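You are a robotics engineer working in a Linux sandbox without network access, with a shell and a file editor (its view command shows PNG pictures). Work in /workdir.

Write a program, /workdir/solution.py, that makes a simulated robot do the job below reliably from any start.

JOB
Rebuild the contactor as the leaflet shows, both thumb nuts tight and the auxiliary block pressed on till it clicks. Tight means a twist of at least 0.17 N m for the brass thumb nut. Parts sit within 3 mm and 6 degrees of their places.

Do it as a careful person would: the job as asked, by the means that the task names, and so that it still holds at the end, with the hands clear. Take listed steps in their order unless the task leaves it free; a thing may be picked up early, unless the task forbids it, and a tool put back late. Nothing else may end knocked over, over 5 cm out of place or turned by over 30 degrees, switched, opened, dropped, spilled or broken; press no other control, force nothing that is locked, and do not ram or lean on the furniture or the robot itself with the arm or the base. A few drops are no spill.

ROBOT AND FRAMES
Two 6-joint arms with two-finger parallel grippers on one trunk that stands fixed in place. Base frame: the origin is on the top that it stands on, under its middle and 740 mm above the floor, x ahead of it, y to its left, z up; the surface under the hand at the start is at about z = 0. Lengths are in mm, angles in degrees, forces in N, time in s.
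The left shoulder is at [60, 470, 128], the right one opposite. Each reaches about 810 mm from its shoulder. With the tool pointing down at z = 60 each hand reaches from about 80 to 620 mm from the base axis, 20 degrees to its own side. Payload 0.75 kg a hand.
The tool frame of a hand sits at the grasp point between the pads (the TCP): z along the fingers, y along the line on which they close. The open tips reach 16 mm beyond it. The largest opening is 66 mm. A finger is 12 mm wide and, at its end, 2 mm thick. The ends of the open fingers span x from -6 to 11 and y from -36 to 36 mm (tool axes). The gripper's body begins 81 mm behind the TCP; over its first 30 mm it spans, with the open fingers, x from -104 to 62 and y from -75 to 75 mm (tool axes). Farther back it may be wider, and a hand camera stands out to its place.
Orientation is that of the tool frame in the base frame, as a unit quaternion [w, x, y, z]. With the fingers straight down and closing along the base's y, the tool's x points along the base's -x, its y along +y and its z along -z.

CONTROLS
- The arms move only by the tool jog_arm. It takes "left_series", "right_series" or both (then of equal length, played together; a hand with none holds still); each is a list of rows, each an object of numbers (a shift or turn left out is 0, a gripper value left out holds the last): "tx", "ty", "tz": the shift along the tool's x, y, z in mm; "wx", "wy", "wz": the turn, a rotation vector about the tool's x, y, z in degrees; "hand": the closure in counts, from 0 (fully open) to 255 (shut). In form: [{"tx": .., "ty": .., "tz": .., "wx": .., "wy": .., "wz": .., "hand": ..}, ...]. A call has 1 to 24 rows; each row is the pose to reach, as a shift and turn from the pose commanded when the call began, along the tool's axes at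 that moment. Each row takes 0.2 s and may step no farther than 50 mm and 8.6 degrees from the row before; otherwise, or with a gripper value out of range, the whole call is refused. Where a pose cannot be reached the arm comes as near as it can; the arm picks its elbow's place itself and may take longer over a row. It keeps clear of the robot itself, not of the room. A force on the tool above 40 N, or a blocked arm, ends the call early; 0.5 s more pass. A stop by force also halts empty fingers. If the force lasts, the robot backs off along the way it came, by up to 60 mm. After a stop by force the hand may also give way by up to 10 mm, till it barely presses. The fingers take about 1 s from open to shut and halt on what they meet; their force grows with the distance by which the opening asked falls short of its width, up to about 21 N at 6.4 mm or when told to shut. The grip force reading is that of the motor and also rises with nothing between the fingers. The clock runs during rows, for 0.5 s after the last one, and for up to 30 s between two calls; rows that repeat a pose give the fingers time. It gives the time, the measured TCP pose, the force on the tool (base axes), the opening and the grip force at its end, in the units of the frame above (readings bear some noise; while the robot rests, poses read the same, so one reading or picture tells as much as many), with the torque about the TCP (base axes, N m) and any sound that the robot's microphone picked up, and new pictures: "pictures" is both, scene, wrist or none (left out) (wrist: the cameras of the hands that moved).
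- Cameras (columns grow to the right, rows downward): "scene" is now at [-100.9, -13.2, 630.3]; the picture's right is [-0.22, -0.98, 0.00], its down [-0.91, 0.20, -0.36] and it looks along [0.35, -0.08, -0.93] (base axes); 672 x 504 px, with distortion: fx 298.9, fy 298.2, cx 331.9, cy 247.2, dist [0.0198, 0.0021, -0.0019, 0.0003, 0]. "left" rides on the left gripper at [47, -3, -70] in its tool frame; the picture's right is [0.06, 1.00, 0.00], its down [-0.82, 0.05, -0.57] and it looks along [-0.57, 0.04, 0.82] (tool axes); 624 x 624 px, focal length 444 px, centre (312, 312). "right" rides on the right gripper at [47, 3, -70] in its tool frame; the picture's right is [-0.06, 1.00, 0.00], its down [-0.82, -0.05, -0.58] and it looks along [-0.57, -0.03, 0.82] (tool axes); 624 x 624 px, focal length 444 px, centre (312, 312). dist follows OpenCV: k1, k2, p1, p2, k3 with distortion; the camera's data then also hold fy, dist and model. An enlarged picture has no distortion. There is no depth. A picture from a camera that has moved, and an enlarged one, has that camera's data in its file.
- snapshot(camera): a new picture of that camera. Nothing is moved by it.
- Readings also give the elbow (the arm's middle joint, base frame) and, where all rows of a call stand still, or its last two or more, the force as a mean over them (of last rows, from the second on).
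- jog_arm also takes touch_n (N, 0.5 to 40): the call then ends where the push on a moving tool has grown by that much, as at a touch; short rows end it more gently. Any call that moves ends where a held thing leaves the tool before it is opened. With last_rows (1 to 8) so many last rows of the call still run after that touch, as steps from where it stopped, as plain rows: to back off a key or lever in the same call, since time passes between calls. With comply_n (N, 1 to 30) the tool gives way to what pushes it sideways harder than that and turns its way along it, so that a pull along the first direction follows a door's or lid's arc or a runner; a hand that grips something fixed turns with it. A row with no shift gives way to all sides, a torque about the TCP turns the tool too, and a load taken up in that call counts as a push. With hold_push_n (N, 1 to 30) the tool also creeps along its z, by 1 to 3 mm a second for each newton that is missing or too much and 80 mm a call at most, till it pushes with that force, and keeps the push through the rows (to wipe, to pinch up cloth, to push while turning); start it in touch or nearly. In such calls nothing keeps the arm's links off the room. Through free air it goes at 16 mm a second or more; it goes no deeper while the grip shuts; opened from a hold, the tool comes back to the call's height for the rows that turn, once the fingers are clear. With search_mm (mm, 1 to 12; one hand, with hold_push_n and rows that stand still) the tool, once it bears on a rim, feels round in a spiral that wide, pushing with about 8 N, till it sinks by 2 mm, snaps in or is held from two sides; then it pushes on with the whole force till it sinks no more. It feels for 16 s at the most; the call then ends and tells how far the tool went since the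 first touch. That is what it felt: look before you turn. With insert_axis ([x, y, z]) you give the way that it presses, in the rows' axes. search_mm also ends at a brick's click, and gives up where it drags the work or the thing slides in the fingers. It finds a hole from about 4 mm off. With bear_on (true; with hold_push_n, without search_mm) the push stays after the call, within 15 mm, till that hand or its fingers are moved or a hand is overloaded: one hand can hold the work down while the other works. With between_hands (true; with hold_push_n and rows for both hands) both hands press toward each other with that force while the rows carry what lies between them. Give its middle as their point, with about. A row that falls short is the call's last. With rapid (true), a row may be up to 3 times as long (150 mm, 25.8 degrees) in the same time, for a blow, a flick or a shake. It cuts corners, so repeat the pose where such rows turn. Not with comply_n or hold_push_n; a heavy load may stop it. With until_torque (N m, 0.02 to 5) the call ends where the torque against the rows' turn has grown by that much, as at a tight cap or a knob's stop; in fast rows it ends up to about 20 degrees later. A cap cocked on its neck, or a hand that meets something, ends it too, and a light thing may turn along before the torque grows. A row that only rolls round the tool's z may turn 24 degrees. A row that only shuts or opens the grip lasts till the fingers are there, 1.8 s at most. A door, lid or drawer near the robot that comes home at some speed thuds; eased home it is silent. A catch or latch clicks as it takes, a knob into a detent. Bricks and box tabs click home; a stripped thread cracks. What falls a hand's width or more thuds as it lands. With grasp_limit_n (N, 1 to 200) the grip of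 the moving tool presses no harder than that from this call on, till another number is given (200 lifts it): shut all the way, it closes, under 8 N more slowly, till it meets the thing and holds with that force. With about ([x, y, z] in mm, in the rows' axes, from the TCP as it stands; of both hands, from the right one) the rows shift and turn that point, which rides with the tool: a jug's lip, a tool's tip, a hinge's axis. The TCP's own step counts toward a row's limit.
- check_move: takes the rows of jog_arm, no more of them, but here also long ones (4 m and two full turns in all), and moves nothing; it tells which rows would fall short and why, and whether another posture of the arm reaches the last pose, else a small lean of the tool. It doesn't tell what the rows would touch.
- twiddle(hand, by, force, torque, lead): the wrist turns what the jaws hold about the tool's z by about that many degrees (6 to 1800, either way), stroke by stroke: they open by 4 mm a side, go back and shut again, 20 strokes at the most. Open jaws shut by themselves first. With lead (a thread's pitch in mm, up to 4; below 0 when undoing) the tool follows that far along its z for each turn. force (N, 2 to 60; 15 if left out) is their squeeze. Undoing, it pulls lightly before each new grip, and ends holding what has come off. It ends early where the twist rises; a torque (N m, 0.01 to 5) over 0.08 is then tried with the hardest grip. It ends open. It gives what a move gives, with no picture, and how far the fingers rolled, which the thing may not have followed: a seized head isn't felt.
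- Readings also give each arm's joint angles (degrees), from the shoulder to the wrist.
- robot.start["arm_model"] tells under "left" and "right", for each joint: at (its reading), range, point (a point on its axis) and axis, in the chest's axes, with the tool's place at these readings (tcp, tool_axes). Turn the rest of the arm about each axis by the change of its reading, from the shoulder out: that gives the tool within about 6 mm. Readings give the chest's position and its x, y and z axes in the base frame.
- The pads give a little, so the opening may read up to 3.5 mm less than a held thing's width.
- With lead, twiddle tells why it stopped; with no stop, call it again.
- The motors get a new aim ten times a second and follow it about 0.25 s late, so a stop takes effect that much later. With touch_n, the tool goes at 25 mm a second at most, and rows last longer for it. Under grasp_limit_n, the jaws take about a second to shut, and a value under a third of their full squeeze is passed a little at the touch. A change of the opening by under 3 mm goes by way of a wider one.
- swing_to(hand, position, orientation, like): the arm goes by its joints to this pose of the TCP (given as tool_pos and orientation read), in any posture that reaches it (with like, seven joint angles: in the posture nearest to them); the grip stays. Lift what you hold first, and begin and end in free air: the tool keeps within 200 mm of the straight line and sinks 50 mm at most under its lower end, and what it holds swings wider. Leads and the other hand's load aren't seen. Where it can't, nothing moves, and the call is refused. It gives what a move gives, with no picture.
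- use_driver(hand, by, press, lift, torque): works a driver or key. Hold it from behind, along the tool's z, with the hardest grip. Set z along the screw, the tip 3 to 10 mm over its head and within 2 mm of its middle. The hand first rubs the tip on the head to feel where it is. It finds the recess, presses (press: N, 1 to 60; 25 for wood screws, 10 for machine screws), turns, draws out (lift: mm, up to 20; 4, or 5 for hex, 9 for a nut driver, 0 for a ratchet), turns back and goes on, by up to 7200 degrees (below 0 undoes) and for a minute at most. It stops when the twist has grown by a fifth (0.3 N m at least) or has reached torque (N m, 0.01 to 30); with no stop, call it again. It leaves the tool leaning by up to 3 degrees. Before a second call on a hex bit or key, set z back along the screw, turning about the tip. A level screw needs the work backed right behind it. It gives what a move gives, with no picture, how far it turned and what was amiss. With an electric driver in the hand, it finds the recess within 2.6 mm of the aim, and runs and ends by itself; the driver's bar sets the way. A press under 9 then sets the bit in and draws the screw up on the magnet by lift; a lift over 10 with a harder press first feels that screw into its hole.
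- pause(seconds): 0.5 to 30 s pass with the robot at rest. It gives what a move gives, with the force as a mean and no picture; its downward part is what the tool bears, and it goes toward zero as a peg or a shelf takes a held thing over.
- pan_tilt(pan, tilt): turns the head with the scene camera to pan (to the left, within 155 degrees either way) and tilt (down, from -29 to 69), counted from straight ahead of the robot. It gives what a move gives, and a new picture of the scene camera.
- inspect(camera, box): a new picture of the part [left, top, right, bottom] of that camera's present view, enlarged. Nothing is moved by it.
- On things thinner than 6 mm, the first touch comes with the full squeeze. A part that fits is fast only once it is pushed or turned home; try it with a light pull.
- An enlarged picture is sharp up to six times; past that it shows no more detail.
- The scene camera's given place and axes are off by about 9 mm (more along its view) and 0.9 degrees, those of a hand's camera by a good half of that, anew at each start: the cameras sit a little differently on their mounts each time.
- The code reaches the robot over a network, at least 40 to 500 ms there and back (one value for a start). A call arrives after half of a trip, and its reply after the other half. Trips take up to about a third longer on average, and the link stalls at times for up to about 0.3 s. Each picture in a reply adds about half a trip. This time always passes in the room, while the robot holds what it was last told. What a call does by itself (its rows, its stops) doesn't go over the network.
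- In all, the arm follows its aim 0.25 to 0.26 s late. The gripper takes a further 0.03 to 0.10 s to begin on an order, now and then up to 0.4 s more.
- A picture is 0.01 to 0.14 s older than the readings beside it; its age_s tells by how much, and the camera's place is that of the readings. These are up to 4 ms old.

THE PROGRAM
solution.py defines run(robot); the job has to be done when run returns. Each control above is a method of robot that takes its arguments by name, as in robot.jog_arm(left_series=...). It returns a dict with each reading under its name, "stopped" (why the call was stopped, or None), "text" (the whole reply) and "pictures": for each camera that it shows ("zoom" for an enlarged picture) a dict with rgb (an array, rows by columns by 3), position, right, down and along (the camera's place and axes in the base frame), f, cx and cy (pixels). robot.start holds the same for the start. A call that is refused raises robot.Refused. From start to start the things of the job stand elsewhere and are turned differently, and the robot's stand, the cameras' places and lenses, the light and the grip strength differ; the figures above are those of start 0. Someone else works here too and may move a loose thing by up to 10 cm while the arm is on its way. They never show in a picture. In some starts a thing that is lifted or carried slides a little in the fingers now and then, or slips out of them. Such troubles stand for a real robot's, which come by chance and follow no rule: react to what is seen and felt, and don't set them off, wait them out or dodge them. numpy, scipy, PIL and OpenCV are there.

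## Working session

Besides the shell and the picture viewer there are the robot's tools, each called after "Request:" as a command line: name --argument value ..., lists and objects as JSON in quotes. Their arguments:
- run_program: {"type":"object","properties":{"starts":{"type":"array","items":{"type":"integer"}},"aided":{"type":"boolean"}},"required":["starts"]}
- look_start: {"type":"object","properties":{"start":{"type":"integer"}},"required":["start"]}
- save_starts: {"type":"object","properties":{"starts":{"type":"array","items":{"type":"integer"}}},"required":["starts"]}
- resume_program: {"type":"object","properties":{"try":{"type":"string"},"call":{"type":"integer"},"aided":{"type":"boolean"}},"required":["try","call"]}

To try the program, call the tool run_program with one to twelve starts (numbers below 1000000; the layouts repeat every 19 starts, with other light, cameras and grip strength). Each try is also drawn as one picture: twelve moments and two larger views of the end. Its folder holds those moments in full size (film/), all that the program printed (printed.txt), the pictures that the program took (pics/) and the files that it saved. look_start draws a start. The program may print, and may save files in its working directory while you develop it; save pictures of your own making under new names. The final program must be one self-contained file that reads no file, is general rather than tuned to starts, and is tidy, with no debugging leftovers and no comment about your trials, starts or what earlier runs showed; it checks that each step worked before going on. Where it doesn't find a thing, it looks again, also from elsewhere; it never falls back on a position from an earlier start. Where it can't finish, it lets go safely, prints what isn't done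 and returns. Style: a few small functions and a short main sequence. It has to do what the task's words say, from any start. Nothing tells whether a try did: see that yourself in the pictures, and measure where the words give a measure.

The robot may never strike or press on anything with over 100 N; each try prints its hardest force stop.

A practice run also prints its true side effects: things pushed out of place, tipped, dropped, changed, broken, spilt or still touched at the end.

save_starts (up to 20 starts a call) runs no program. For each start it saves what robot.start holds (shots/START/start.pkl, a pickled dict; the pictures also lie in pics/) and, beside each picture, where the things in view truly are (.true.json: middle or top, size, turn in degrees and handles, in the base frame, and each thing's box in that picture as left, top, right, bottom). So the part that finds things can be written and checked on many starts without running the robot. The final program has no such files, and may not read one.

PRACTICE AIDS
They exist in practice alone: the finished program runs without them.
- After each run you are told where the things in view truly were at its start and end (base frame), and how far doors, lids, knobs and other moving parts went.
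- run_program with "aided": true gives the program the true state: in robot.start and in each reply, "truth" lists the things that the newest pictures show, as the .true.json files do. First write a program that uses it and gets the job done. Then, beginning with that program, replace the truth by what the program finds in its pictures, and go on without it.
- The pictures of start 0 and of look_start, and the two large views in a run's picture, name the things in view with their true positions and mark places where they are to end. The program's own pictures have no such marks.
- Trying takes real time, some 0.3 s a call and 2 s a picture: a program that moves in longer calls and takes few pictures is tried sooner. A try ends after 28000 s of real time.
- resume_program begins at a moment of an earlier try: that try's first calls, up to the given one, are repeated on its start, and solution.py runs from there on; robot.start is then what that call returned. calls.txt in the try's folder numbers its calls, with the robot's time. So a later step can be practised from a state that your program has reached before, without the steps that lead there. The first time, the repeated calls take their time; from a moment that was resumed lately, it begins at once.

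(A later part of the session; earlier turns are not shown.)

```bash
cd /workdir; cat dev/p3_vision.py dev/p4_arm.py
```

```text
# ---------------------------------------------------------------- fitting shapes to pictures


class View:
    """A picture. Its bodies are pairs of a shape and its pose in the camera's frame."""

    def __init__(self, picture):
        self.rgb = np.asarray(picture["rgb"])
        self.f = float(picture["f"])
        self.centre = np.array([picture["cx"], picture["cy"]]) - 0.5
        self.size = np.array(self.rgb.shape[1::-1])
        self.lab = cv2.GaussianBlur(lab(self.rgb), (0, 0), 0.7)
        self.slope_maps = {}
        self.told = np.eye(4)
        u, _, vt = np.linalg.svd(np.c_[picture["right"], picture["down"], picture["along"]])
        self.told[:3, :3], self.told[:3, 3] = u @ vt, picture["position"]

    def pixels(self, points):
        return self.centre + self.f * points[..., :2] / np.maximum(points[..., 2:], 1)

    def rays(self, pixels):
        return np.c_[(pixels - self.centre) / self.f, np.ones(len(pixels))]

    def inside(self, pixels, margin=3):
        return ((pixels > margin) & (pixels < self.size - 1 - margin)).all(-1)

    def cast(self, pixels, bodies):
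        """Depth, paint and face normal of what the bodies show at these pixels."""
        rays = self.rays(pixels)
        depth, paint, normal = np.full(len(rays), 1e6), np.zeros(len(rays), int), np.zeros((len(rays), 3))
        for shape, T in bodies:
            corners = carry(T, shape.corners)
            spots, firsts = self.pixels(corners), [span[0] for span in shape.spans]
            lows, highs = np.minimum.reduceat(spots, firsts), np.maximum.reduceat(spots, firsts)
            near = np.flatnonzero(((pixels >= lows.min(0)) & (pixels <= highs.max(0))).all(1))
            if not len(near) or corners[:, 2].max() < 1:
                continue
            normals = shape.planes[:, :3] @ T[:3, :3].T
            offsets = shape.planes[:, 3] + normals @ T[:3, 3]
            x, y = pixels[near].T
            for (_, a, b), low, high in zip(shape.spans, lows, highs):
                k = near[(x >= low[0]) & (x <= high[0]) & (y >= low[1]) & (y <= high[1])]
                if len(k):
                    slope = rays[k] @ normals[a:b].T + 1e-12
                    t = offsets[a:b] / slope
                    entry = np.where(slope < 0, t, -1e9)
                    t_in, face = entry.max(1), a + entry.argmax(1)
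                    hit = (t_in <= np.where(slope > 0, t, 1e9).min(1)) & (t_in > 1) & (t_in < depth[k] + 1e-3)
                    k, face = k[hit], face[hit]
                    depth[k], paint[k], normal[k] = t_in[hit], shape.paints[face], normals[face]
        return depth, paint, normal

    def colours(self, pixels):
        flat = pixels.reshape(len(pixels), -1, 2).astype(np.float32)
        out = cv2.remap(self.lab, flat, None, cv2.INTER_LINEAR, borderMode=cv2.BORDER_REPLICATE)
        return out.reshape(pixels.shape[:-1] + (3,))

    def slopes(self, shrink, pad):
        """Colour slopes (3 along x, 3 along y) of the shrunk picture, levelled to a length under 1."""
        if shrink not in self.slope_maps:
            small = cv2.GaussianBlur(self.lab, (0, 0), 0.6 * shrink)[::shrink, ::shrink]
            g = np.dstack([cv2.Sobel(small, cv2.CV_32F, 1 - k, k, scale=0.25) for k in (0, 1)])
            self.slope_maps[shrink] = g / np.sqrt((g * g).sum(-1, keepdims=True) + 60)
        return np.pad(self.slope_maps[shrink], ((pad, pad), (pad, pad), (0, 0)))


class Outline:
    """Points on the edges of some bodies that should show in a view, and the colour step at each.

    The bodies are given in a frame of their own, which lies at T in the camera's frame."""

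    def __init__(self, view, bodies, T, others=(), step=5.0):
        found = [self.edge_points(view, shape, at, T, step) for shape, at in bodies]
        self.points, self.tangents = (np.vstack([part[k] for part in found]) for k in (0, 1))
        self.source = np.vstack([np.c_[np.full(len(part[2]), k), part[2]] for k, part in enumerate(found)])
        spots, across, points = self.project(view, T)
        probes = np.vstack([spots, spots - 1.5 * across, spots + 1.5 * across])
        depth, paint, normal = view.cast(probes, [(s, T @ at) for s, at in bodies] + list(others))
        depth, paint, normal = depth.reshape(3, -1), paint.reshape(3, -1), normal.reshape(3, -1, 3)
        z = points[:, 2]
        change = PAINT_LAB[paint[2]] - PAINT_LAB[paint[1]]
        crease = (normal[1] * normal[2]).sum(1) < 0.7
        keep = (depth[0] > z - 0.4) & (depth[1:].min(0) > z * 0.97) & ((paint[1] != paint[2]) | crease)
        keep &= ~np.isin(paint[1:], DARK).all(0)
        signed = (paint[1:].min(0) > 0) & (norm(change) > 22)
        self.change = (unit(change) * signed[:, None])[keep]
        self.weight = np.where(paint[1] == paint[2], 0.5, 1.0)[keep]
        self.points, self.tangents, self.source = self.points[keep], self.tangents[keep], self.source[keep]

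    @staticmethod
    def edge_points(view, shape, at, T, step):
        eye = inv(T @ at)[:3, 3]
        facing = (shape.planes[:, :3] @ eye > shape.planes[:, 3])[shape.edges[:, 2:]].sum(1)
        edges = shape.edges[(facing == 1) | ((facing == 2) & shape.sharp)]
        a, b = (carry(at, shape.corners[edges[:, k]]) for k in (0, 1))
        ends = carry(T, a), carry(T, b)
        length = np.minimum(norm(view.pixels(ends[0]) - view.pixels(ends[1])), 1500) + 1e-6
        length[(ends[0][:, 2] < 5) | (ends[1][:, 2] < 5)] = 1e-6
        total = np.cumsum(length)
        along = np.arange(step / 2, total[-1], step)
        k = np.searchsorted(total, along)
        t = 1 - (total[k] - along) / length[k]
        points = a[k] + t[:, None] * (b - a)[k]
        keep = view.inside(view.pixels(carry(T, points)))
        return points[keep], unit(b - a)[k][keep], np.c_[edges[k, :2], t][keep]

    def project(self, view, T):
        points = carry(T, self.points)
        spots = view.pixels(points)
        along = unit(view.pixels(carry(T, self.points + 0.1 * self.tangents)) - spots)
        return spots, along[:, ::-1] * (1, -1), points

    def strength(self, steps):
        """How well colour steps (points, samples, 3) agree with the steps expected."""
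        size = norm(steps)
        ahead = np.maximum((steps * self.change[:, None]).sum(-1), 0)
        return np.where(self.change.any(1)[:, None], np.maximum(ahead, 0.25 * size), size)

    def match(self, view, T, reach):
        """The place of the best edge across each point, within reach pixels, and its weight."""
        spots, across, _ = self.project(view, T)
        offsets = np.arange(-reach - 1.5, reach + 1.6, 0.5)
        line = spots[:, None] + offsets[:, None] * across[:, None]
        side = (across[:, ::-1] * (1, -1))[:, None]
        profile = sum(view.colours(line + k * side) for k in (-1.5, 0, 1.5)) / 3
        score = self.strength(profile[:, 4:] - profile[:, :-4])
        left, mid, right, offsets = score[:, :-2], score[:, 1:-1], score[:, 2:], offsets[3:-3]
        merit = np.where((mid >= left) & (mid > right), np.sqrt(mid), 0) * np.exp(-0.7 * (offsets / reach) ** 2)
        rows, best = np.arange(len(spots)), merit.argmax(1)
        l, m, r = left[rows, best], mid[rows, best], right[rows, best]
        offset = offsets[best] + np.clip(0.25 * (r - l) / np.maximum(2 * m - l - r, 1e-6), -0.25, 0.25)
        weight = np.clip((m - 2) / 8, 0, 1) * (merit[rows, best] > 0) * view.inside(spots) * self.weight
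        return spots + offset[:, None] * across, across, weight

    def slide(self, view, T, reach, shrink, count=2):
        """The best few shifts of the whole outline in the picture, as (score, shift)."""
        spots, across, _ = self.project(view, T)
        k = np.flatnonzero(view.inside(spots))
        k = k[::len(k) // 300 + 1]
        if len(k) < 8:
            return []
        pad = int(reach / shrink) + 1
        cells = np.lib.stride_tricks.sliding_window_view(view.slopes(shrink, pad + 1), (2 * pad + 1,) * 2, (0, 1))
        x, y = np.round(spots[k] / shrink).astype(int).T + 1
        cells, across = cells[y, x].reshape(len(k), 2, 3, -1), across[k].astype(np.float32)
        steps = cells[:, 0] * across[:, :1, None] + cells[:, 1] * across[:, 1:, None]
        power = (steps * steps).sum(1)
        ahead = np.maximum(np.einsum("nc,ncs->ns", self.change[k].astype(np.float32), steps), 0)
        agree = np.where(self.change[k].any(1)[:, None], 1.3 * ahead * np.sqrt(power), power - 0.25)
        score = (self.weight[k] @ agree / self.weight[k].sum()).reshape(2 * pad + 1, -1)
        y, x = np.nonzero(score >= cv2.dilate(score, np.ones((5, 5))))
        return [(score[y[i], x[i]], (np.array([x[i], y[i]]) - pad) * shrink) for i in np.argsort(-score[y, x])[:count]]

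    def quality(self, view, T):
        """The share of the outline that lies on an edge in the picture."""
        if len(self.points) < 8:
            return 0.0
        found, _, weight = self.match(view, T, 2.5)
        miss = norm(found - self.project(view, T)[0])
        return float((weight * np.exp(-(miss / 1.2) ** 2)).sum() / self.weight.sum())


def spread(sigma):
    return np.diag(np.square(sigma)).astype(float) if np.ndim(sigma) == 1 else sigma


def image_motion(view, T, points, across):
    """How far the points move across the picture for each mm and degree that their frame moves."""
    seen = carry(T, points)
    pull = np.c_[across, -(across * seen[:, :2]).sum(1) / seen[:, 2]] * view.f / seen[:, 2:] @ T[:3, :3]
    return np.c_[pull, np.radians(np.cross(points, pull))]


def refine(view, outline, T, prior, sigma, reaches):
    """Pulls an outline onto the picture's edges. sigma tells, along the outline's own axes, how far
    it may be from the prior pose. Gives the pose and its covariance."""
    hessian = stiffness = np.linalg.inv(spread(sigma))
    for reach in reaches if len(outline.points) >= 8 else ():
        found, across, weight = outline.match(view, T, reach)
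        for _ in range(3):
            miss = ((found - view.pixels(carry(T, outline.points))) * across).sum(1)
            jac = image_motion(view, T, outline.points, across)
            w = 0.5 * weight / (1 + (miss / (0.3 * reach)) ** 2) ** 2 / (0.25 * reach) ** 2
            hessian = jac.T @ (jac * w[:, None]) + stiffness
            move = np.linalg.solve(hessian, jac.T @ (w * miss) - stiffness @ six(inv(prior) @ T))
            T = T @ pose(move[:3], move[3:])
    return T, np.linalg.inv(hessian)


def locate(view, bodies, prior, sigma, others=(), starts=None, keep=3):
    """Finds the bodies near a prior pose in the camera's frame: (pose, covariance, quality)."""
    sigma, trials, outline = spread(sigma), [], None
    for T in [prior] if starts is None else starts:
        outline = Outline(view, bodies, T, others)
        if len(outline.points) < 8:
            continue
        middle = np.tile(outline.points.mean(0), (2, 1))
        jac = image_motion(view, T, middle, np.eye(2))
        blur = jac @ sigma @ jac.T + np.eye(2)
        reach = min(2.5 * np.sqrt(blur.diagonal().max()) + 3, 90)
        shrink = int(np.clip(round(reach / 14), 1, 4))
        for score, shift in outline.slide(view, T, reach, shrink):
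            goal, moved = view.pixels(carry(T, middle[0])) + shift, T
            for _ in range(2):
                move = sigma @ jac.T @ np.linalg.solve(blur, goal - view.pixels(carry(moved, middle[0])))
                moved = moved @ pose(move[:3], move[3:])
            trials.append((score, moved, T, shrink))
    best = (prior, sigma, 0.0)
    for _, T, start, shrink in sorted(trials, key=lambda trial: -trial[0])[:keep]:
        T, _ = refine(view, Outline(view, bodies, T, others), T, start, sigma, (2 + 2.5 * shrink, 2 + 1.5 * shrink, 3.5))
        outline = Outline(view, bodies, T, others, 3.5)
        T, cov = refine(view, outline, T, start, sigma, (3.5, 2.5, 2))
        quality = outline.quality(view, T)
        if quality > best[2]:
            best = (T, cov, quality)
    return best


# ---------------------------------------------------------------- an arm and its camera

FULL_OPENING = 66
DRAG = np.array([0.28, 0.6, 0.3, 0.12, 0.1, 0.25])  # how far each joint trails its command, in degrees
ROW_KEYS = ("tx", "ty", "tz", "wx", "wy", "wz")


class Trouble(Exception):
    pass


class Arm:
    """One arm. Its poses are true ones: the readings, set right by what its camera has seen."""

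    def __init__(self, robot, side):
        self.robot, self.side = robot, side
        model = robot.start["arm_model"][side]
        self.joints = [k for k, (low, high) in enumerate(model["range"]) if high > low]
        self.zero = np.array(model["at"])[self.joints]
        self.axes = unit(np.array(model["axis"]))[self.joints]
        self.points = np.array(model["point"])[self.joints] + robot.start["chest position"]
        self.tool = pose(np.add(model["tcp"], robot.start["chest position"]))
        self.tool[:3, :3] = Rotation.from_matrix(np.transpose(model["tool_axes"])).as_matrix()
        self.errors = np.zeros(9)  # of the six joints' readings and of the shoulder's place
        self.doubt = spread([0.7, 0.8, 0.8, 3, 3, 4, 8, 8, 2])
        self.rest = np.eye(4)  # what the errors left unexplained at the last look
        self.slack = np.zeros(6)
        self.load = None  # the part in the fingers
        self.read(robot.start)
        self.mount = self.find_mount(View(robot.start["pictures"][side]))

    def chain(self, q):
        """The tool's pose at these joint angles, and its motion along its own axes for a degree of each."""
        T, motions = np.eye(4), []
        turns = Rotation.from_rotvec(self.axes * (q - self.zero)[:, None], degrees=True).as_matrix()
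        for axis, point, R in zip(self.axes, self.points, turns):
            motions.append((T[:3, :3] @ axis, carry(T, point)))
            T = T @ np.block([[R, (point - R @ point)[:, None]], [np.zeros(3), 1]])
        T = T @ self.tool
        axes, points = np.transpose(motions, (1, 0, 2))
        return T, np.hstack([np.radians(np.cross(axes, T[:3, 3] - points)) @ T[:3, :3], axes @ T[:3, :3]]).T

    def solve(self, T, q):
        for _ in range(30):
            now, jac = self.chain(q)
            step = np.linalg.solve(jac, six(inv(now) @ T))
            q = q + step / max(1, abs(step).max() / 20)
            if abs(step).max() < 1e-3:
                break
        return q

    def pose_at(self, q):
        return shifted(self.chain(q + self.errors[:6])[0], self.errors[6:]) @ self.rest

    def angles_for(self, T, q):
        return self.solve(shifted(T @ inv(self.rest), -self.errors[6:]), q + self.errors[:6]) - self.errors[:6]

    @property
    def pose(self):
        return self.pose_at(self.q)

    def read(self, reply):
        w, x, y, z = reply[self.side + "_orientation"]
        told = pose(reply[self.side + "_tool_pos"], Rotation.from_quat([x, y, z, w]).as_rotvec(degrees=True))
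        self.q = self.solve(told, np.array(reply[self.side + "_joint angles"])[self.joints])
        self.opening, self.force = reply[self.side + "_width"], np.array(reply[self.side + "_contact_force"])
        self.reply = reply
        return reply

    def find_mount(self, view):
        """The camera's true pose on the tool, from where it sees the fingers."""
        told = inv(view.told) @ self.pose
        starts = [shifted(told, (0, 0, z)) for z in (-8, -4, 0, 4, 8)]
        fingers = [(finger_shape(self.opening), np.eye(4))]
        return inv(locate(view, fingers, told, [4, 4, 4, 0.5, 0.5, 0.5], starts=starts)[0])

    def jog(self, rows, **options):
        return self.read(self.robot.jog_arm(**{self.side + "_series": rows}, **options))

    def follow(self, path, slack, **options):
        """Runs through joint angles, with the commands leading them by slack."""
        start = self.chain(self.q + self.slack)[0]
        rows = [dict(zip(ROW_KEYS, six(inv(start) @ self.chain(q + slack)[0]).tolist())) for q in path]
        reply = self.jog(rows, **options)
        self.slack = np.zeros(6) if reply["stopped"] else path[-1] + slack - self.q
        return reply

    def move(self, goal, speed=120, **options):
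        """Goes straight to a pose, at about this many mm a second."""
        start, first, last = self.pose, self.q, self.angles_for(goal, self.nearest_roll(goal))
        count = int(np.ceil(1.4 * max(norm(goal[:3, 3] - start[:3, 3]) / (0.2 * speed), abs(last - first).max() / 6.5,
                                      norm(six(inv(start) @ goal)[3:]) / 6.5, 0.5)))
        path = []
        for t in np.arange(1, count + 1) / count:
            t -= 0.05 * np.sin(2 * np.pi * t)
            q = first + t * (last - first)
            T = self.pose_at(q)
            T[:3, 3] = start[:3, 3] + t * (goal[:3, 3] - start[:3, 3])
            path.append(self.angles_for(T, q))
        for k in range(0, count, 24):
            part, before = path[k:k + 24], self.q
            ending = part[-1] - (part[-4] if len(part) > 6 else before)
            slack = np.where(abs(ending) > 0.3, np.sign(ending) * DRAG, self.slack)
            if self.follow(part, slack, **options)["stopped"]:
                break
            self.slack = np.where(abs(self.q - before) > 2, slack, self.slack)
        return self.reply

    def sink(self, goal, preload=5):
        """Lowers the tool to a pose in small steps and steers at each. False if something holds it up."""
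        lag, stalls = -3, 0
        down = np.sign(self.angles_for(raised(self.pose, -1), self.q) - self.q) * (0, 1, 1, 0, 0, 0)
        slack = np.where(down * self.slack < abs(down) * DRAG, down * DRAG, self.slack)
        while (above := self.pose[2, 3] - goal[2, 3]) > 0.6 and stalls < 4:
            step = np.clip(min(np.clip(above / 4, 1.5, 6), preload - lag), 0, None)
            aim = self.angles_for(raised(goal, above), self.q)
            lower = self.angles_for(raised(goal, above - step), aim) - aim
            if self.follow([self.q + 0.6 * (aim - self.q) + lower], slack)["stopped"]:
                return False
            sunk = above - (self.pose[2, 3] - goal[2, 3])
            lag = 0 if sunk > max(0.7 * step, 1) else lag + step - sunk
            slack, stalls = self.slack, stalls + (step < 0.5)
            note("  sink", inv(goal) @ self.pose, lag, self.force)
        return above <= 0.6

    def nearest_roll(self, goal):
        """The present joint angles, with the arm and the wrist turned toward a pose."""
        q, shoulder = self.q.copy(), self.points[0]
        for joint, angle in ((0, lambda T: yaw_to(shoulder, T[:3, 3])), (5, yaw_of)):
            now, jac = self.chain(q)
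            q[joint] = wrap(q[joint] + wrap(angle(goal) - angle(now)) * np.sign(now[2, :3] @ jac[3:, joint]))
        return q

    def settle(self, goal, within, height=2.0, tries=6):
        """Goes to a pose and corrects till the tool rests within so many mm of it sideways."""
        for _ in range(tries):
            if self.move(goal)["stopped"]:
                raise Trouble(f"the {self.side} arm was stopped: {self.reply['stopped']}")
            miss = self.pose[:3, 3] - goal[:3, 3]
            if norm(miss[:2]) < within and abs(miss[2]) < height:
                break

    def grip(self, opening):
        closure = float(np.clip(255 * (1 - opening / FULL_OPENING), 0, 255))
        return self.jog([dict(hand=closure)] * 2)

    def look(self):
        """A picture, with the camera's pose (eye) and what the hand itself hides."""
        view = View(self.jog([dict(tx=0)], pictures="wrist")["pictures"][self.side])
        view.eye, view.doubt = self.pose @ self.mount, self.camera_doubt()
        view.fingers = [(finger_shape(self.opening), inv(self.mount))]
        return view

    def sensitivity(self):
        T, jac = self.chain(self.q + self.errors[:6])
        return np.hstack([jac, np.vstack([T[:3, :3].T, np.zeros((3, 3))])])

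    def camera_doubt(self):
        jac, over = self.sensitivity(), adjoint(inv(self.mount))
        return over @ (jac @ self.doubt @ jac.T + spread([1.2, 1.2, 1.2, 0.3, 0.3, 0.3])) @ over.T

    def learn(self, measured, noise):
        """Takes in the tool's true pose, as a picture showed it."""
        self.rest, jac = np.eye(4), self.sensitivity()
        noise = noise + spread([0.5, 0.5, 0.5, 0.15, 0.15, 0.15])
        gain = self.doubt @ jac.T @ np.linalg.inv(jac @ self.doubt @ jac.T + noise)
        self.errors += gain @ six(inv(self.pose) @ measured)
        self.doubt -= gain @ jac @ self.doubt
        self.rest = inv(self.pose) @ measured
```

```bash
cd /workdir; cat dev/p6_job.py dev/hooks.py dev/main_dev.py dev/tools.py
```

```text
# ---------------------------------------------------------------- picking and fitting

# How a part is held: the TCP's height over its foot, its width between the pads, the hand's turn and lean.
GRIPS = dict(core=(38, 13.9, 90, 0), coil=(26, 48, 0, 15), armature=(34, 12.9, 0, 0), deck=(18.5, 55.6, 0, 0),
             bridge=(18, 33.9, 0, 0), hood=(24, 43, 0, 0), nut=(20.5, 23.4, 0, 0), block=(26, 41.4, 0, 0))
# Where it goes: the part that guides it, its height over that one's foot, and how far it slides on.
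SEATS = dict(core=("base", 13, 6.5), coil=("core", 12, 24), armature=("base", 53, 16.5), deck=("base", 69.9, 43.1),
             bridge=("armature", 32.25, 9.05), hood=("base", 79.75, 33.25), nut=("base", 101, 12),
             block=("hood", 21.1, 6.6))
CLEAR = 128  # a height above the studs


class Part:
    def __init__(self, kind, T):
        self.kind, self.shape, self.pose = kind, SHAPES[kind], T


def level(T):
    return pose(T[:3, 3], (0, 0, yaw_of(T)))


def hold_of(kind):
    """The tool's pose in the frame of a part that it holds."""
    height, _, turn, lean = GRIPS[kind]
    return pose((0, 0, height), (0, 0, turn)) @ pose(turn=(180, 0, 0)) @ pose(turn=(0, lean, 0)) @ pose((-1, 0, 0))


class Job:
    def __init__(self, robot):
        self.robot = robot
        self.arms = [Arm(robot, side) for side in ("left", "right")]
        self.base, self.loose, self.fitted = None, [], []

    def home(self, arm):
        side = np.sign(arm.points[0, 1])
        return pose((190, 260 * side, 200), (0, 0, 90 * side)) @ pose(turn=(180, 0, 0))

    def facing(self, arm, T, kind):
        """The pose, or the same turned by half, whichever suits the arm better."""
        ways = [T, T @ pose(turn=(0, 0, 180))]
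        wanted = yaw_to(T[:3, 3], arm.points[0]) if not GRIPS[kind][2] else 180
        return min(ways, key=lambda way: abs(wrap(yaw_of(way @ hold_of(kind)) - wanted)))

    def bodies(self, view, parts):
        return [(part.shape, inv(view.eye) @ part.pose) for part in parts]

    def find(self, view, parts, sigma, others):
        """Fits parts that belong together; gives the first one's pose in the camera's frame, its covariance and the quality."""
        prior = inv(view.eye) @ parts[0].pose
        over = adjoint(inv(prior))
        doubt = spread(sigma) + over @ view.doubt @ over.T
        group = [(part.shape, inv(parts[0].pose) @ part.pose) for part in parts]
        turns = np.sqrt(doubt[5, 5]) * np.array([-1, 0, 1]) if doubt[5, 5] > 4 else [0]
        starts = [prior @ pose(turn=(0, 0, turn)) for turn in turns]
        return locate(view, group, prior, doubt, view.fingers + others, starts)

    def see_contactor(self, arm, view, held=()):
        T, cov, quality = self.find(view, [self.base] + self.fitted, [0.01] * 6, list(held))
        if quality > 0.4:
            over = adjoint(arm.mount @ T)
            arm.learn(self.base.pose @ inv(arm.mount @ T), over @ cov @ over.T)
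            view.eye, view.doubt = arm.pose @ arm.mount, spread([0.3, 0.3, 0.3, 0.1, 0.1, 0.1])
        return quality

    def see_held(self, arm, view, part, sigma):
        prior = inv(arm.mount) @ arm.load
        T, _, quality = locate(view, [(part.shape, np.eye(4))], prior, sigma, view.fingers)
        if quality > 0.3:
            arm.load = arm.mount @ T
        return quality

    def get_bearings(self, arm):
        """Looks at the contactor from a few sides, which shows how far the arm's readings are off."""
        T = self.facing(arm, self.base.pose, "deck")
        for shift, turn in (((25, 0, 185), 0), ((-10, 40, 165), 20), ((10, -40, 150), -20)):
            arm.move(T @ pose(shift, (0, 0, turn)) @ pose(turn=(180, 0, 0)), 150)
            self.see_contactor(arm, arm.look())

    def see_loose(self, arm, part, sigma):
        view = arm.look()
        others = self.bodies(view, [other for other in self.loose if other is not part])
        T, _, quality = self.find(view, [part], sigma, others)
        part.pose = level(view.eye @ T)
        return quality

    def pick(self, arm, part):
        hold, width = hold_of(part.kind), GRIPS[part.kind][1]
        part.pose = self.facing(arm, part.pose, part.kind)
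        arm.grip(FULL_OPENING)
        arm.move(raised(part.pose @ hold, 100), 150)
        arm.move(raised(part.pose @ hold, 55))
        self.see_loose(arm, part, [2, 2, 0.5, 0.2, 0.2, 2])
        arm.settle(raised(part.pose @ hold, 26), 2)
        self.see_loose(arm, part, [0.5, 0.5, 0.5, 0.2, 0.2, 1])
        arm.grip(width + 14)
        arm.sink(raised(part.pose @ hold, 0.5))
        arm.load = inv(arm.pose) @ part.pose
        arm.grip(0)
        arm.load[1, 3] = 0
        arm.move(raised(arm.pose, 40), 60)
        self.see_held(arm, arm.look(), part, [1.5, 1.5, 1.5, 1.5, 1.5, 1.5])
        self.loose.remove(part)

    def seat_of(self, arm, kind, along):
        guide, height, _ = SEATS[kind]
        guide = next(part for part in [self.base] + self.fitted if part.kind == guide)
        seat = guide.pose @ pose((along * np.sign(guide.pose[:3, 0] @ self.base.pose[:3, 0]), 0, height))
        return self.facing(arm, seat, kind)

    def check_aim(self, arm, part):
        view = arm.look()
        self.see_held(arm, view, part, [1, 1, 1, 1, 1, 1])
        self.see_contactor(arm, view, [(part.shape, inv(arm.mount) @ arm.load)])

    def place(self, arm, part, along):
        seat, slide = self.seat_of(arm, part.kind, along), SEATS[part.kind][2]

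        def at(height):
            return raised(seat, height) @ inv(arm.load)

        def height():
            return (inv(seat) @ arm.pose @ arm.load)[2, 3]

        top = CLEAR - seat[2, 3]
        arm.move(raised(arm.pose, max(at(top + 10)[2, 3] - arm.pose[2, 3], 0)))
        if part.kind in ("deck", "hood"):
            arm.settle(shifted(at(top), 50 * seat[:3, 1]), 2)
            self.check_aim(arm, part)
        else:
            arm.move(at(top + 10))
        arm.settle(at(top), 2)
        self.check_aim(arm, part)
        if top > slide + 20:
            arm.sink(at(slide + 10))
            self.check_aim(arm, part)
        if part.kind in ("deck", "hood"): _zoom(self, seat[:3, 3])
        for attempt in range(8):
            if arm.sink(at(slide - 3.5)):
                break
            self.check_aim(arm, part)
            note("held up", inv(seat) @ arm.pose @ arm.load)
            if height() < slide - 2.5:
                break
            arm.move(at(slide + 8), 30)
        else:
            raise Trouble("it would not go in")
        arm.sink(at(-3))
        self.check_aim(arm, part)
        note("seen", inv(seat) @ arm.pose @ arm.load)
        part.pose = arm.pose @ arm.load
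        arm.grip(GRIPS[part.kind][1] + 10)
        arm.load = None
        arm.move(raised(arm.pose, 25), 40)
        arm.move(raised(arm.pose, max(CLEAR + 25 - arm.pose[2, 3], 20)), 80)
        arm.grip(FULL_OPENING)
        view = arm.look()
        self.see_contactor(arm, view, self.bodies(view, [part]))
        T, _, quality = self.find(view, [part], [1, 1, 2, 1, 1, 1], self.bodies(view, [self.base] + self.fitted))
        part.pose = view.eye @ T
        note("seated", inv(seat) @ part.pose, quality)
        self.fitted.append(part)

# ======================= development hooks
import pickle as _pk, os as _os, time as _time, sys as _sys
np.set_printoptions(suppress=True,linewidth=200,precision=2)
_N=[0]; _LOG=[]; _PIC=[0]
def note(label,*a):
    print('%4d'%_N[0],label,*[six(x) if getattr(x,'shape',None)==(4,4) else (round(x,2) if isinstance(x,float) else x) for x in a])
class _Spy:
    def __init__(s,r): s._r=r; s.start=r.start; s.Refused=r.Refused
    def __getattr__(s,n):
        f=getattr(s._r,n)
        def g(**kw):
            r=f(**kw); _N[0]+=1
            _LOG.append((n,kw,{k:v for k,v in r.items() if k not in('pictures','truth')}))
            if r.get('stopped'): note('STOPPED',n,r['stopped'])
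            if 'sound' in r['text'].lower() or 'heard' in r['text'].lower(): note('SOUND',[l for l in r['text'].split('\n') if 'sound' in l.lower() or 'heard' in l.lower()])
            return r
        return g
_locate=locate
_KIND={id(s):k for k,s in SHAPES.items()}
def locate(view,bodies,prior,sigma,others=(),starts=None,keep=3):
    t0=_time.process_time()
    T,cov,q=_locate(view,bodies,prior,sigma,others,starts,keep)
    name=_KIND.get(id(bodies[0][0]),'fingers')
    if _SAVE:
        _os.makedirs('fits',exist_ok=True); _PIC[0]+=1
        if not hasattr(view,'_im'): view._im=cv2.resize((255*(view.rgb/255.)**.75).astype(np.uint8),None,fx=1.5,fy=1.5,interpolation=cv2.INTER_CUBIC); view._k=0; view._n=_N[0]
        ol=Outline(view,bodies,T,others,4)
        if len(ol.points):
            for p in (ol.project(view,T)[0]+.5)*1.5-.5: cv2.circle(view._im,(int(p[0]*16),int(p[1]*16)),12,[(0,255,255),(255,0,255),(255,255,0)][view._k%3],-1,cv2.LINE_AA,4)
        cv2.putText(view._im,'%d %s %.2f'%(view._n,name,q),(5,20+22*view._k),0,.7,(255,255,0),2); view._k+=1
        cv2.imwrite('fits/%04d%s.jpg'%(view._n,'' if _N[0] else '_%d'%_PIC[0]),view._im[...,::-1])
        _pk.dump(dict(n=view._n,name=name,bodies=[(_KIND.get(id(s)),a) for s,a in bodies],prior=prior,sigma=sigma,others=[(_KIND.get(id(s)) or s.corners,a) for s,a in others],starts=starts,T=T,q=q),open('fits/%04d_%d.pkl'%(view._n,view._k),'wb'))
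    note('   fit',name,q,inv(prior)@T,'sd',np.sqrt(cov.diagonal()),'%.1fs'%(_time.process_time()-t0))
    return T,cov,q
_SAVE=True
def _truth_parts(truth):
    out=[]
    for t in truth:
        for key,kind in (('base','base'),('core','core'),('coil','coil'),('armature','armature'),('deck','deck'),('hood','hood'),('bridge','bridge'),('nut','nut'),('auxiliary','block')):
            if key in t['name']: out.append(Part(kind,pose(t['centre'][:2]+[t['foot_top_z'][0]],(0,0,t['yaw']))))
    return out
def _checkpoint(job,label):
    st=dict(arms=[{k:v for k,v in a.__dict__.items() if k not in('robot','reply')} for a in job.arms],n=_N[0],
            **{k:(v if k not in('base','loose','fitted') else None) for k,v in job.__dict__.items() if k not in('robot','arms')})
    pk=lambda p:{k:v for k,v in p.__dict__.items() if k!='shape'}
    st['base']=pk(job.base); st['loose']=[pk(p) for p in job.loose]; st['fitted']=[pk(p) for p in job.fitted]
    _pk.dump(st,open('cp_%04d.pkl'%_N[0],'wb')); note('CHECKPOINT',label)
def _restore(robot,path):
    st=_pk.load(open(path,'rb')); job=Job.__new__(Job); job.robot=robot; job.arms=[]; _N[0]=st.pop('n')
    for d in st.pop('arms'):
        a=Arm.__new__(Arm); a.__dict__.update(d); a.robot=robot; job.arms.append(a)
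    def up(d):
        p=Part(d['kind'],d['pose']); p.__dict__.update(d); return p
    job.__dict__.update(st); job.base=up(st['base']); job.loose=[up(d) for d in st['loose']]; job.fitted=[up(d) for d in st['fitted']]
    return job

def _zoom(job,P,size=130):
    p=job.robot._r.snapshot(camera='scene')['pictures']['scene']; _N[0]+=1
    d=np.array(P)-p['position']; z=d@p['along']; c=np.array([p['cx']+p['f']*(d@p['right'])/z,p['cy']+p['f']*(d@p['down'])/z])
    return job.robot.inspect(camera='scene',box=[int(c[0]-size/2),int(c[1]-size*.375),int(c[0]+size/2),int(c[1]+size*.375)])
def run(robot):
    robot=_Spy(robot)
    try:
        if RESUME: job=_restore(robot,RESUME)
        else:
            job=Job(robot); parts=_truth_parts(robot.start['truth'])
            job.base=[p for p in parts if p.kind=='base'][0]; job.loose=[p for p in parts if p.kind!='base']
            for arm in job.arms:
                T=arm.pose; T[0,3]=220; T[2,3]=max(T[2,3],240); arm.move(T,150); arm.move(job.home(arm),150)
            for arm in job.arms:
                job.get_bearings(arm); arm.move(job.home(arm),150); note('errors',arm.errors,arm.rest)
            _checkpoint(job,'bearings')
        steps=[('core',0),('coil',0),('armature',0),('deck',0),('bridge',-22),('bridge',0),('bridge',22),('hood',0)]
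        for kind,along in steps[len(job.fitted):UPTO]:
            part=[p for p in job.loose if p.kind==kind][0]; arm=job.arms[int(part.pose[1,3]<0)]
            note('=====',kind)
            job.pick(arm,part); note('held',arm.opening,arm.load@hold_of(kind)); job.place(arm,part,along); arm.move(job.home(arm),150)
            _checkpoint(job,kind)
    finally:
        _pk.dump(_LOG,open('log.pkl','wb'))
import sys,pickle,json,time
for f in ('p0_head','p1_solid','p2_parts','p3_vision'): exec(open(f'/workdir/dev/{f}.py').read())
np.set_printoptions(suppress=True,linewidth=200,precision=2)
def draw(view,items,scale=1.0,crop=None,gamma=0.8):
    im=(255*(view.rgb/255.)**gamma).astype(np.uint8)
    o=np.zeros(2)
    if crop is not None:
        im=im[crop[1]:crop[3],crop[0]:crop[2]]; o=np.array(crop[:2])
    im=cv2.resize(im,None,fx=scale,fy=scale,interpolation=cv2.INTER_CUBIC)
    for ol,T,col in items:
        if len(ol.points)==0: continue
        s,a,_=ol.project(view,T)
        for p in (s-o+.5)*scale-.5: cv2.circle(im,(int(p[0]*16),int(p[1]*16)),12,col,-1,cv2.LINE_AA,4)
    return im
def sheet(ims,out,cols=3,labels=None):
    h=max(i.shape[0] for i in ims);w=max(i.shape[1] for i in ims)
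    W=np.zeros((h*((len(ims)+cols-1)//cols),w*cols,3),np.uint8)
    for k,i in enumerate(ims):
        i=i.copy()
        if labels: cv2.putText(i,str(labels[k]),(4,16),0,.5,(255,255,0),1)
        W[h*(k//cols):h*(k//cols)+i.shape[0],w*(k%cols):w*(k%cols)+i.shape[1]]=i
    cv2.imwrite(out,W[...,::-1])
def loadpic(path):
    p=json.load(open(path+'.json')); p['rgb']=cv2.imread(path+'.png')[...,::-1].copy(); return p
def mount(h):
    s=1 if h=='left' else -1
    T=np.eye(4); U,_,V=np.linalg.svd(np.array([[.0603*s,.9982,0],[-.8168,.0495*s,-.5748],[-.5738,.0346*s,.8183]]).T); T[:3,:3]=U@V; T[:3,3]=[47,-3*s,-70]; return T
def adj(T):
    A=np.zeros((6,6));R=T[:3,:3];p=T[:3,3]
    A[:3,:3]=A[3:,3:]=R; A[:3,3:]=np.radians(np.array([[0,-p[2],p[1]],[p[2],0,-p[0]],[-p[1],p[0],0]])@R); return A
```

```bash
cd /workdir; head -c 9000 runs/010_start1/printed.txt; ls runs/010_start1 runs/010_start1/pics | head -80
```

```text
 208 ===== deck
 212    fit deck 0.72 [-0.62 -1.71  0.62 -0.32 -0.38  0.17] sd [0.04 0.02 0.07 0.14 0.08 0.03] 0.3s
 214    fit deck 0.7 [ 0.04  0.06 -0.49 -0.24 -0.33 -0.01] sd [0.03 0.01 0.05 0.1  0.05 0.02] 0.2s
 216   sink [ -1.47  -0.78 -20.67   0.25  -0.18   0.25] 0 [ 1.4 -0.5  1.1]
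 217   sink [  0.51   0.99 -15.85  -0.15  -0.05  -0.08] 0 [-0.1  0.3  1.4]
 218   sink [  0.79   1.15 -12.34  -0.32  -0.03  -0.1 ] 0 [-0.6  0.6  2.2]
 219   sink [-0.02  0.92 -8.77 -0.19 -0.2  -0.37] 0 [0.4 0.7 1.9]
 220   sink [ 0.08 -0.13 -6.28  0.32  0.07 -0.37] 0 [0.3 0.3 1.2]
 221   sink [-0.74 -0.08 -5.29  0.21 -0.16 -0.13] 0.58 [-0.1  0.9  2.5]
 222   sink [-0.7   0.03 -3.99  0.2  -0.16  0.03] 0 [0.5 0.5 2. ]
 223   sink [ 0.62  0.91 -2.07 -0.2  -0.03  0.02] 0 [-0.1  0.8  1.6]
 224   sink [ 1.23  0.84  0.14 -0.08  0.36  0.02] 0 [ 0.2 -1.7  1. ]
 227 STOPPED jog_arm stopped in row 1 (right hand): the held thing left the tool; the commanded pose is now the measured one
 227    fit deck 0.08 [-1.62 -3.48  3.04  1.34 -1.21 -0.93] sd [0.13 0.13 0.26 0.45 0.48 0.19] 0.1s
 227 held 0.2 [-1.23  0.03  0.35  0.08 -0.36 -0.02]
 231    fit deck 0.08 [ 2.31 -2.63  0.2  -0.03  0.49 -0.59] sd [0.17 0.08 0.22 0.35 0.58 0.15] 0.2s
 231    fit base 0.46 [ 2.06  0.76  0.26  0.18 -0.15 -0.2 ] sd [0.12 0.06 0.13 0.03 0.07 0.05] 0.3s
 233    fit deck 0.18 [ 2.14  1.87 -0.92  0.96  0.22 -0.39] sd [0.09 0.07 0.19 0.38 0.36 0.12] 0.2s
 233    fit base 0.53 [ 4.08  1.29 -0.82  0.1  -0.23  0.07] sd [0.61 0.37 1.11 0.29 0.3  0.22] 0.3s
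 236   sink [ -2.39   0.9  -10.55  -0.13   0.41  -0.26] 0 [1.1 2.6 1.2]
 237   sink [-0.98  1.89 -5.92 -0.32  0.54 -0.21] 0 [0.  4.5 1.1]
 238   sink [-0.99  1.48 -2.64 -0.13  0.41 -0.3 ] 0 [-0.1  5.3  1.1]
 239   sink [-0.68  2.01  0.57 -0.14  0.41 -0.31] 0 [1.1 6.9 0.5]
 240   sink [ -0.71   0.8  -35.57   0.11  -0.05   0.22] 0 [-0.4  1.9  1.1]
 241   sink [ -0.15  -0.6  -33.58   0.14  -0.2    0.37] 3.01 [0.6 0.9 2. ]
 242   sink [ -0.11  -0.47 -30.88   0.08  -0.3    0.36] 0 [-0.7  0.5  3.1]
 243   sink [ -0.77  -0.47 -28.59   0.11  -0.46   0.35] 2.71 [0.6 1.1 3.5]
 244   sink [ -1.12  -0.34 -27.29   0.1   -0.45  -0.23] 3.7 [0.9 1.8 4.6]
 245   sink [ -1.29   0.13 -25.47  -0.15  -0.42  -0.23] 0 [-1.6  1.5  3. ]
 246   sink [ -1.28   0.03 -25.21   0.23  -0.68  -0.15] 4.74 [-0.9  4.9 12.6]
 247   sink [ -1.28   0.03 -25.11   0.23  -0.68  -0.15] 4.9 [-1.4  1.4  9.3]
 248   sink [ -1.19   0.06 -25.1    0.2   -0.52  -0.15] 4.99 [-1.4  3.7  5.8]
 249   sink [ -0.93   0.25 -25.06  -0.05  -0.07  -0.23] 4.96 [-1.1  3.7  6.9]
 250   sink [ -0.81   0.49 -25.05  -0.09   0.09  -0.06] 4.99 [-2.6  4.5  6.9]
 251    fit deck 0.3 [-1.53 -1.65  1.06  1.81  0.44 -0.15] sd [0.07 0.03 0.07 0.28 0.13 0.04] 0.2s
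 251    fit base 0.68 [-1.91 -1.62  0.69 -0.05  0.13  0.17] sd [0.51 0.18 0.6  0.11 0.24 0.09] 0.3s
 251 seen [ 0.74  0.95 21.35 -0.03 -0.22  0.06]
 256    fit base 0.13 [-2.69 -4.34  1.86 -0.41  0.26 -0.3 ] sd [0.18 0.11 0.31 0.09 0.1  0.1 ] 0.3s
 256    fit deck 0.12 [-4.17 -1.97  3.05 -0.43  1.91 -0.9 ] sd [0.1  0.07 0.2  0.46 0.24 0.07] 0.2s
 256 seated [-3.44 -1.03 24.38 -0.46  1.69 -0.85] 0.12
 257 CHECKPOINT deck
 257 ===== bridge
 261    fit bridge 0.87 [-1.42 -0.06 -1.67  0.03  0.13  0.27] sd [0.12 0.06 0.35 0.34 0.28 0.21] 0.1s
 263    fit bridge 0.82 [-0.13 -0.3   0.03 -0.08  0.43 -0.01] sd [0.1  0.05 0.24 0.33 0.27 0.21] 0.1s
 265   sink [ -0.4   -0.85 -19.93   0.2    0.01  -0.19] 0 [-0.8 -0.7  2. ]
 266   sink [ -0.7   -0.7  -16.3    0.18   0.    -0.22] 0 [-0.6 -0.3  1.8]
 267   sink [ -0.22  -0.4  -11.87   0.07   0.07  -0.26] 0 [ 0.7 -0.6  2.2]
 268   sink [-0.12 -0.25 -8.56  0.05  0.22 -0.04] 0 [-0.2 -1.1  3.3]
 269   sink [-0.2  -0.11 -6.35  0.04  0.21  0.34] 0 [-0.6 -0.1  1.5]
 270   sink [ 0.22  0.88 -4.19 -0.07 -0.04 -0.01] 0 [ 0.6 -2.7  1.7]
 271   sink [-0.2   0.61 -3.36 -0.   -0.29 -0.02] 0.67 [ 0.2 -0.9  2. ]
 272   sink [-0.07  0.93 -1.36 -0.01 -0.13 -0.11] 0 [-1.1 -0.1  2.8]
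 273   sink [-0.41  0.67  0.65 -0.03 -0.14 -0.22] 0 [ 0.2 -1.2  2.8]
 276    fit bridge 0.74 [-1.47 -0.62 -1.5  -0.35  1.84  0.19] sd [0.11 0.11 0.2  0.89 0.34 0.47] 0.1s
 276 held 33.1 [-0.47  0.51  1.33 -0.32 -1.7   0.02]
 281    fit bridge 0.69 [ 0.24  0.11  0.34  0.48 -0.64  0.06] sd [0.11 0.1  0.21 0.69 0.35 0.37] 0.1s
 281    fit base 0.07 [ 2.27  1.2   1.4   0.1  -0.34 -0.36] sd [0.23 0.11 0.2  0.06 0.11 0.11] 0.4s
 282   sink [ -1.13   1.69 -17.03   0.44   0.43  -0.04] 0 [-0.7 -1.3  1.1]
 283   sink [ -1.73   3.01 -13.64  -0.     0.05   0.08] 0 [ 0.8 -1.3  1. ]
 284   sink [-0.56  3.31 -9.11 -0.1   0.13 -0.28] 0 [ 0.9 -1.8  2.3]
 285   sink [-0.51  1.26 -7.09 -0.26 -0.04 -0.3 ] 0 [ 0.8 -2.2  1.5]
 286   sink [-0.17  1.07 -4.76 -0.33 -0.13 -0.32] 0 [-0.4 -2.6  0.5]
 287   sink [-0.07 -0.68 -3.63  0.15 -0.07 -0.26] 0 [-0.1 -0.6  1.8]
 288   sink [-0.12 -0.9  -2.51  0.08 -0.16 -0.27] 0 [ 0.8 -2.8  1.4]
 289   sink [ 0.44 -1.04 -1.93  0.13  0.09 -0.17] 0.93 [ 1.  -0.2  0.8]
 290   sink [ 0.04  0.11 -0.39 -0.28  0.11  0.23] 0 [-0.5  0.4  1.4]
 291    fit bridge 0.72 [-0.03  0.01 -0.07  0.34 -0.13 -0.18] sd [0.11 0.1  0.21 0.7  0.38 0.39] 0.1s
 291    fit base 0.07 [-2.65 -2.03 -1.87 -0.13  0.09 -0.23] sd [0.09 0.08 0.16 0.05 0.08 0.09] 0.4s
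 292   sink [ 0.33  0.35 -9.03  0.12  0.33  0.47] 0 [ 0.  -0.7  0.5]
 293   sink [ 0.04  0.13 -6.95  0.19  0.42  0.47] 0 [-0.4 -0.1  2.8]
 294   sink [ 0.05  0.9  -3.06 -0.21  0.14 -0.18] 0 [ 0.9 -2.3  1.1]
 295   sink [-0.33  0.68 -1.94 -0.08 -0.25 -0.2 ] 0 [ 0.7 -1.6  1.5]
 296   sink [ 0.24  0.76  0.16 -0.2  -0.02 -0.21] 0 [ 0.2 -1.4  1.2]
 297   sink [ 0.97 -0.53 -6.37  0.27  0.2  -0.21] 0 [ 0.4 -1.1  1.2]
 298   sink [ 0.97 -0.63 -4.46  0.17  0.27 -0.13] 0 [-0.1  0.5  0.5]
 299   sink [-0.96  0.12 -4.01 -0.02 -0.16  0.02] 1.05 [ 0.2 -2.2  2.6]
 300   sink [-0.37  0.11 -2.3  -0.02 -0.16  0.  ] 0 [ 0.9 -0.7  4.4]
 301   sink [-0.46  0.08 -2.2  -0.02 -0.16  0.  ] 1.4 [ 1.  -1.   6.1]
 302   sink [-0.72 -0.1  -2.09 -0.   -0.32 -0.  ] 2.79 [1.1 0.3 6.8]
 303   sink [-0.62 -0.07 -2.09 -0.   -0.32 -0.  ] 4.29 [0.  1.5 7.5]
 304   sink [-0.78 -0.22 -2.09 -0.   -0.32 -0.  ] 5.0 [ 0.9 -0.5  9.3]
 305   sink [-0.78 -0.22 -1.99 -0.   -0.32 -0.  ] 4.9 [-0.9  2.7  7.5]
 306   sink [-0.75 -0.32 -2.   -0.   -0.32 -0.  ] 5.0 [-0.2  0.6  8.5]
 307   sink [-0.62 -0.38 -1.99 -0.   -0.32 -0.  ] 5.0 [ 0.  -2.8 11. ]
 308   sink [ 0.38 -0.91 -1.94  0.12  0.02  0.26] 4.94 [0.7 1.4 6.9]
 309    fit bridge 0.61 [ 0.12  0.07  0.38 -0.06  0.43 -0.06] sd [0.14 0.11 0.27 0.72 0.43 0.38] 0.1s
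 309    fit base 0.06 [ 1.13 -2.28  1.09 -0.08 -0.01 -0.13] sd [0.09 0.14 0.11 0.08 0.05 0.1 ] 0.5s
 309 seen [ 0.87  1.17 -0.65  0.03  0.09 -0.33]
 314    fit base 0.08 [ 0.89 -4.32  2.28 -0.51 -0.22 -0.26] sd [0.23 0.11 0.23 0.06 0.12 0.1 ] 0.5s
 314    fit bridge 0.11 [-2.88 -0.86  2.32  0.02 -0.07  0.  ] sd [0.77 0.3  2.04 1.04 1.04 1.03] 0.1s
 314 seated [-2.01  0.33  1.68  0.05  0.03 -0.33] 0.11
 315 CHECKPOINT bridge
 315 ===== bridge
 319    fit bridge 0.87 [-1.03 -0.39 -1.77  0.04  0.11  0.22] sd [0.12 0.06 0.33 0.34 0.28 0.2 ] 0.1s
 326    fit bridge 0.81 [ 0.01 -0.38  0.67 -0.01  0.22 -0.03] sd [0.1  0.05 0.22 0.33 0.27 0.19] 0.1s
 328   sink [  1.47  -1.72 -18.82   0.04  -0.09   0.05] 0 [-0.1 -0.9  1.9]
 329   sink [  1.28  -0.92 -14.09  -0.06   0.01  -0.09] 0 [-0.9 -1.   2.1]
 330   sink [  0.09   0.52 -10.48   0.01   0.07  -0.12] 0 [-1.8  0.4  1.4]
 331   sink [ 0.1   0.35 -8.38  0.08  0.14 -0.05] 0 [-0.1 -0.9  2.3]
 332   sink [ 0.18  0.42 -6.05  0.04 -0.01 -0.08] 0 [0.3 0.  2.1]
 333   sink [-0.14  0.97 -3.74  0.04  0.15 -0.1 ] 0 [0.6 0.3 2.3]
 334   sink [-0.07  0.88 -3.04  0.04  0.16 -0.2 ] 0.79 [1.3 0.1 1.3]
 335   sink [ 0.18  0.71 -0.89 -0.13 -0.22 -0.29] 0 [ 0.9 -1.6  2.5]
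 336   sink [-0.14 -0.43  0.1   0.06 -0.08  0.19] 0.52 [-0.2 -0.8  3.1]
 339    fit bridge 0.71 [-1.54 -0.54 -1.22  0.2   0.54  0.12] sd [0.11 0.1  0.2  0.79 0.41 0.44] 0.1s
 339 held 33.1 [-1.23  0.59  1.62  0.14 -0.46 -0.31]
 341 STOPPED jog_arm stopped in row 1 (left hand): the held thing left the tool; the commanded pose is now the measured one
 344    fit bridge 0.19 [-1.03  1.12  0.28 -0.03  0.03 -0.  ] sd [0.26 0.12 0.49 0.86 0.8  0.61] 0.1s
 344    fit base 0.07 [-0.55 -4.09  0.21 -0.36  0.05 -0.12] sd [0.38 0.13 0.35 0.08 0.2  0.13] 0.4s
 345   sink [ -2.84   0.18 -19.62   0.11  -0.15  -0.39] 0 [ 0.  -1.6  1.5]
 346   sink [ -1.15   0.5  -12.43   0.06   0.17  -0.44] 0 [ 0.4 -2.2  1.9]
 347   sink [-0.61  0.58 -8.03  0.06  0.17 -0.31] 0 [-0.4 -2.9  2.1]
 348   sink [-0.01  0.88 -5.02 -0.04  0.24 -0.33] 0 [ 0.4 -2.9  1.8]
 349   sink [-0.09  1.81 -4.97 -0.27  0.12 -0.18] 1.46 [ 0.5 -1.1  0.9]
 350   sink [-0.84  1.7  -1.54 -0.23 -0.2  -0.22] 0 [-0.2 -3.7  1.1]
 351   sink [0.18 0.33 0.28 0.23 0.02 0.03] 0 [ 0.  -3.1  0.9]
 352    fit bridge 0.24 [-0.39 -0.61 -0.48  0.38 -0.04  0.17] sd [0.25 0.13 0.41 0.86 0.98 0.6 ] 0.1s
 352    fit base 0.08 [ 3.74 -1.91 -0.46  0.15 -0.09 -0.04] sd [0.52 0.1  0.26 0.05 0.27 0.13] 0.3s
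 353   sink [  0.36   0.26 -10.51runs/010_start1:
calls.txt
cp_0257.pkl
cp_0315.pkl
cp_0368.pkl
cp_0430.pkl
cp_0508.pkl
film
film.png
fits
log.pkl
pics
printed.txt
solution.py

runs/010_start1/pics:
247_right.json
247_right.png
249_right.json
249_right.png
263_right.json
263_right.png
267_right.json
267_right.png
269_right.json
269_right.png
270_scene.json
270_scene.png
271_zoom.json
271_zoom.png
287_right.json
287_right.png
293_right.json
293_right.png
298_left.json
298_left.png
300_left.json
300_left.png
314_left.json
314_left.png
320_left.json
320_left.png
330_left.json
330_left.png
349_left.json
349_left.png
354_left.json
354_left.png
360_left.json
360_left.png
367_left.json
367_left.png
380_left.json
380_left.png
386_left.json
386_left.png
394_left.json
394_left.png
405_left.json
405_left.png
410_left.json
410_left.png
415_left.json
415_left.png
423_left.json
423_left.png
436_left.json
436_left.png
444_left.json
444_left.png
454_left.json
454_left.png
469_left.json
469_left.png
475_left.json
475_left.png
480_right.json
480_right.png
482_right.json
482_right.png
```

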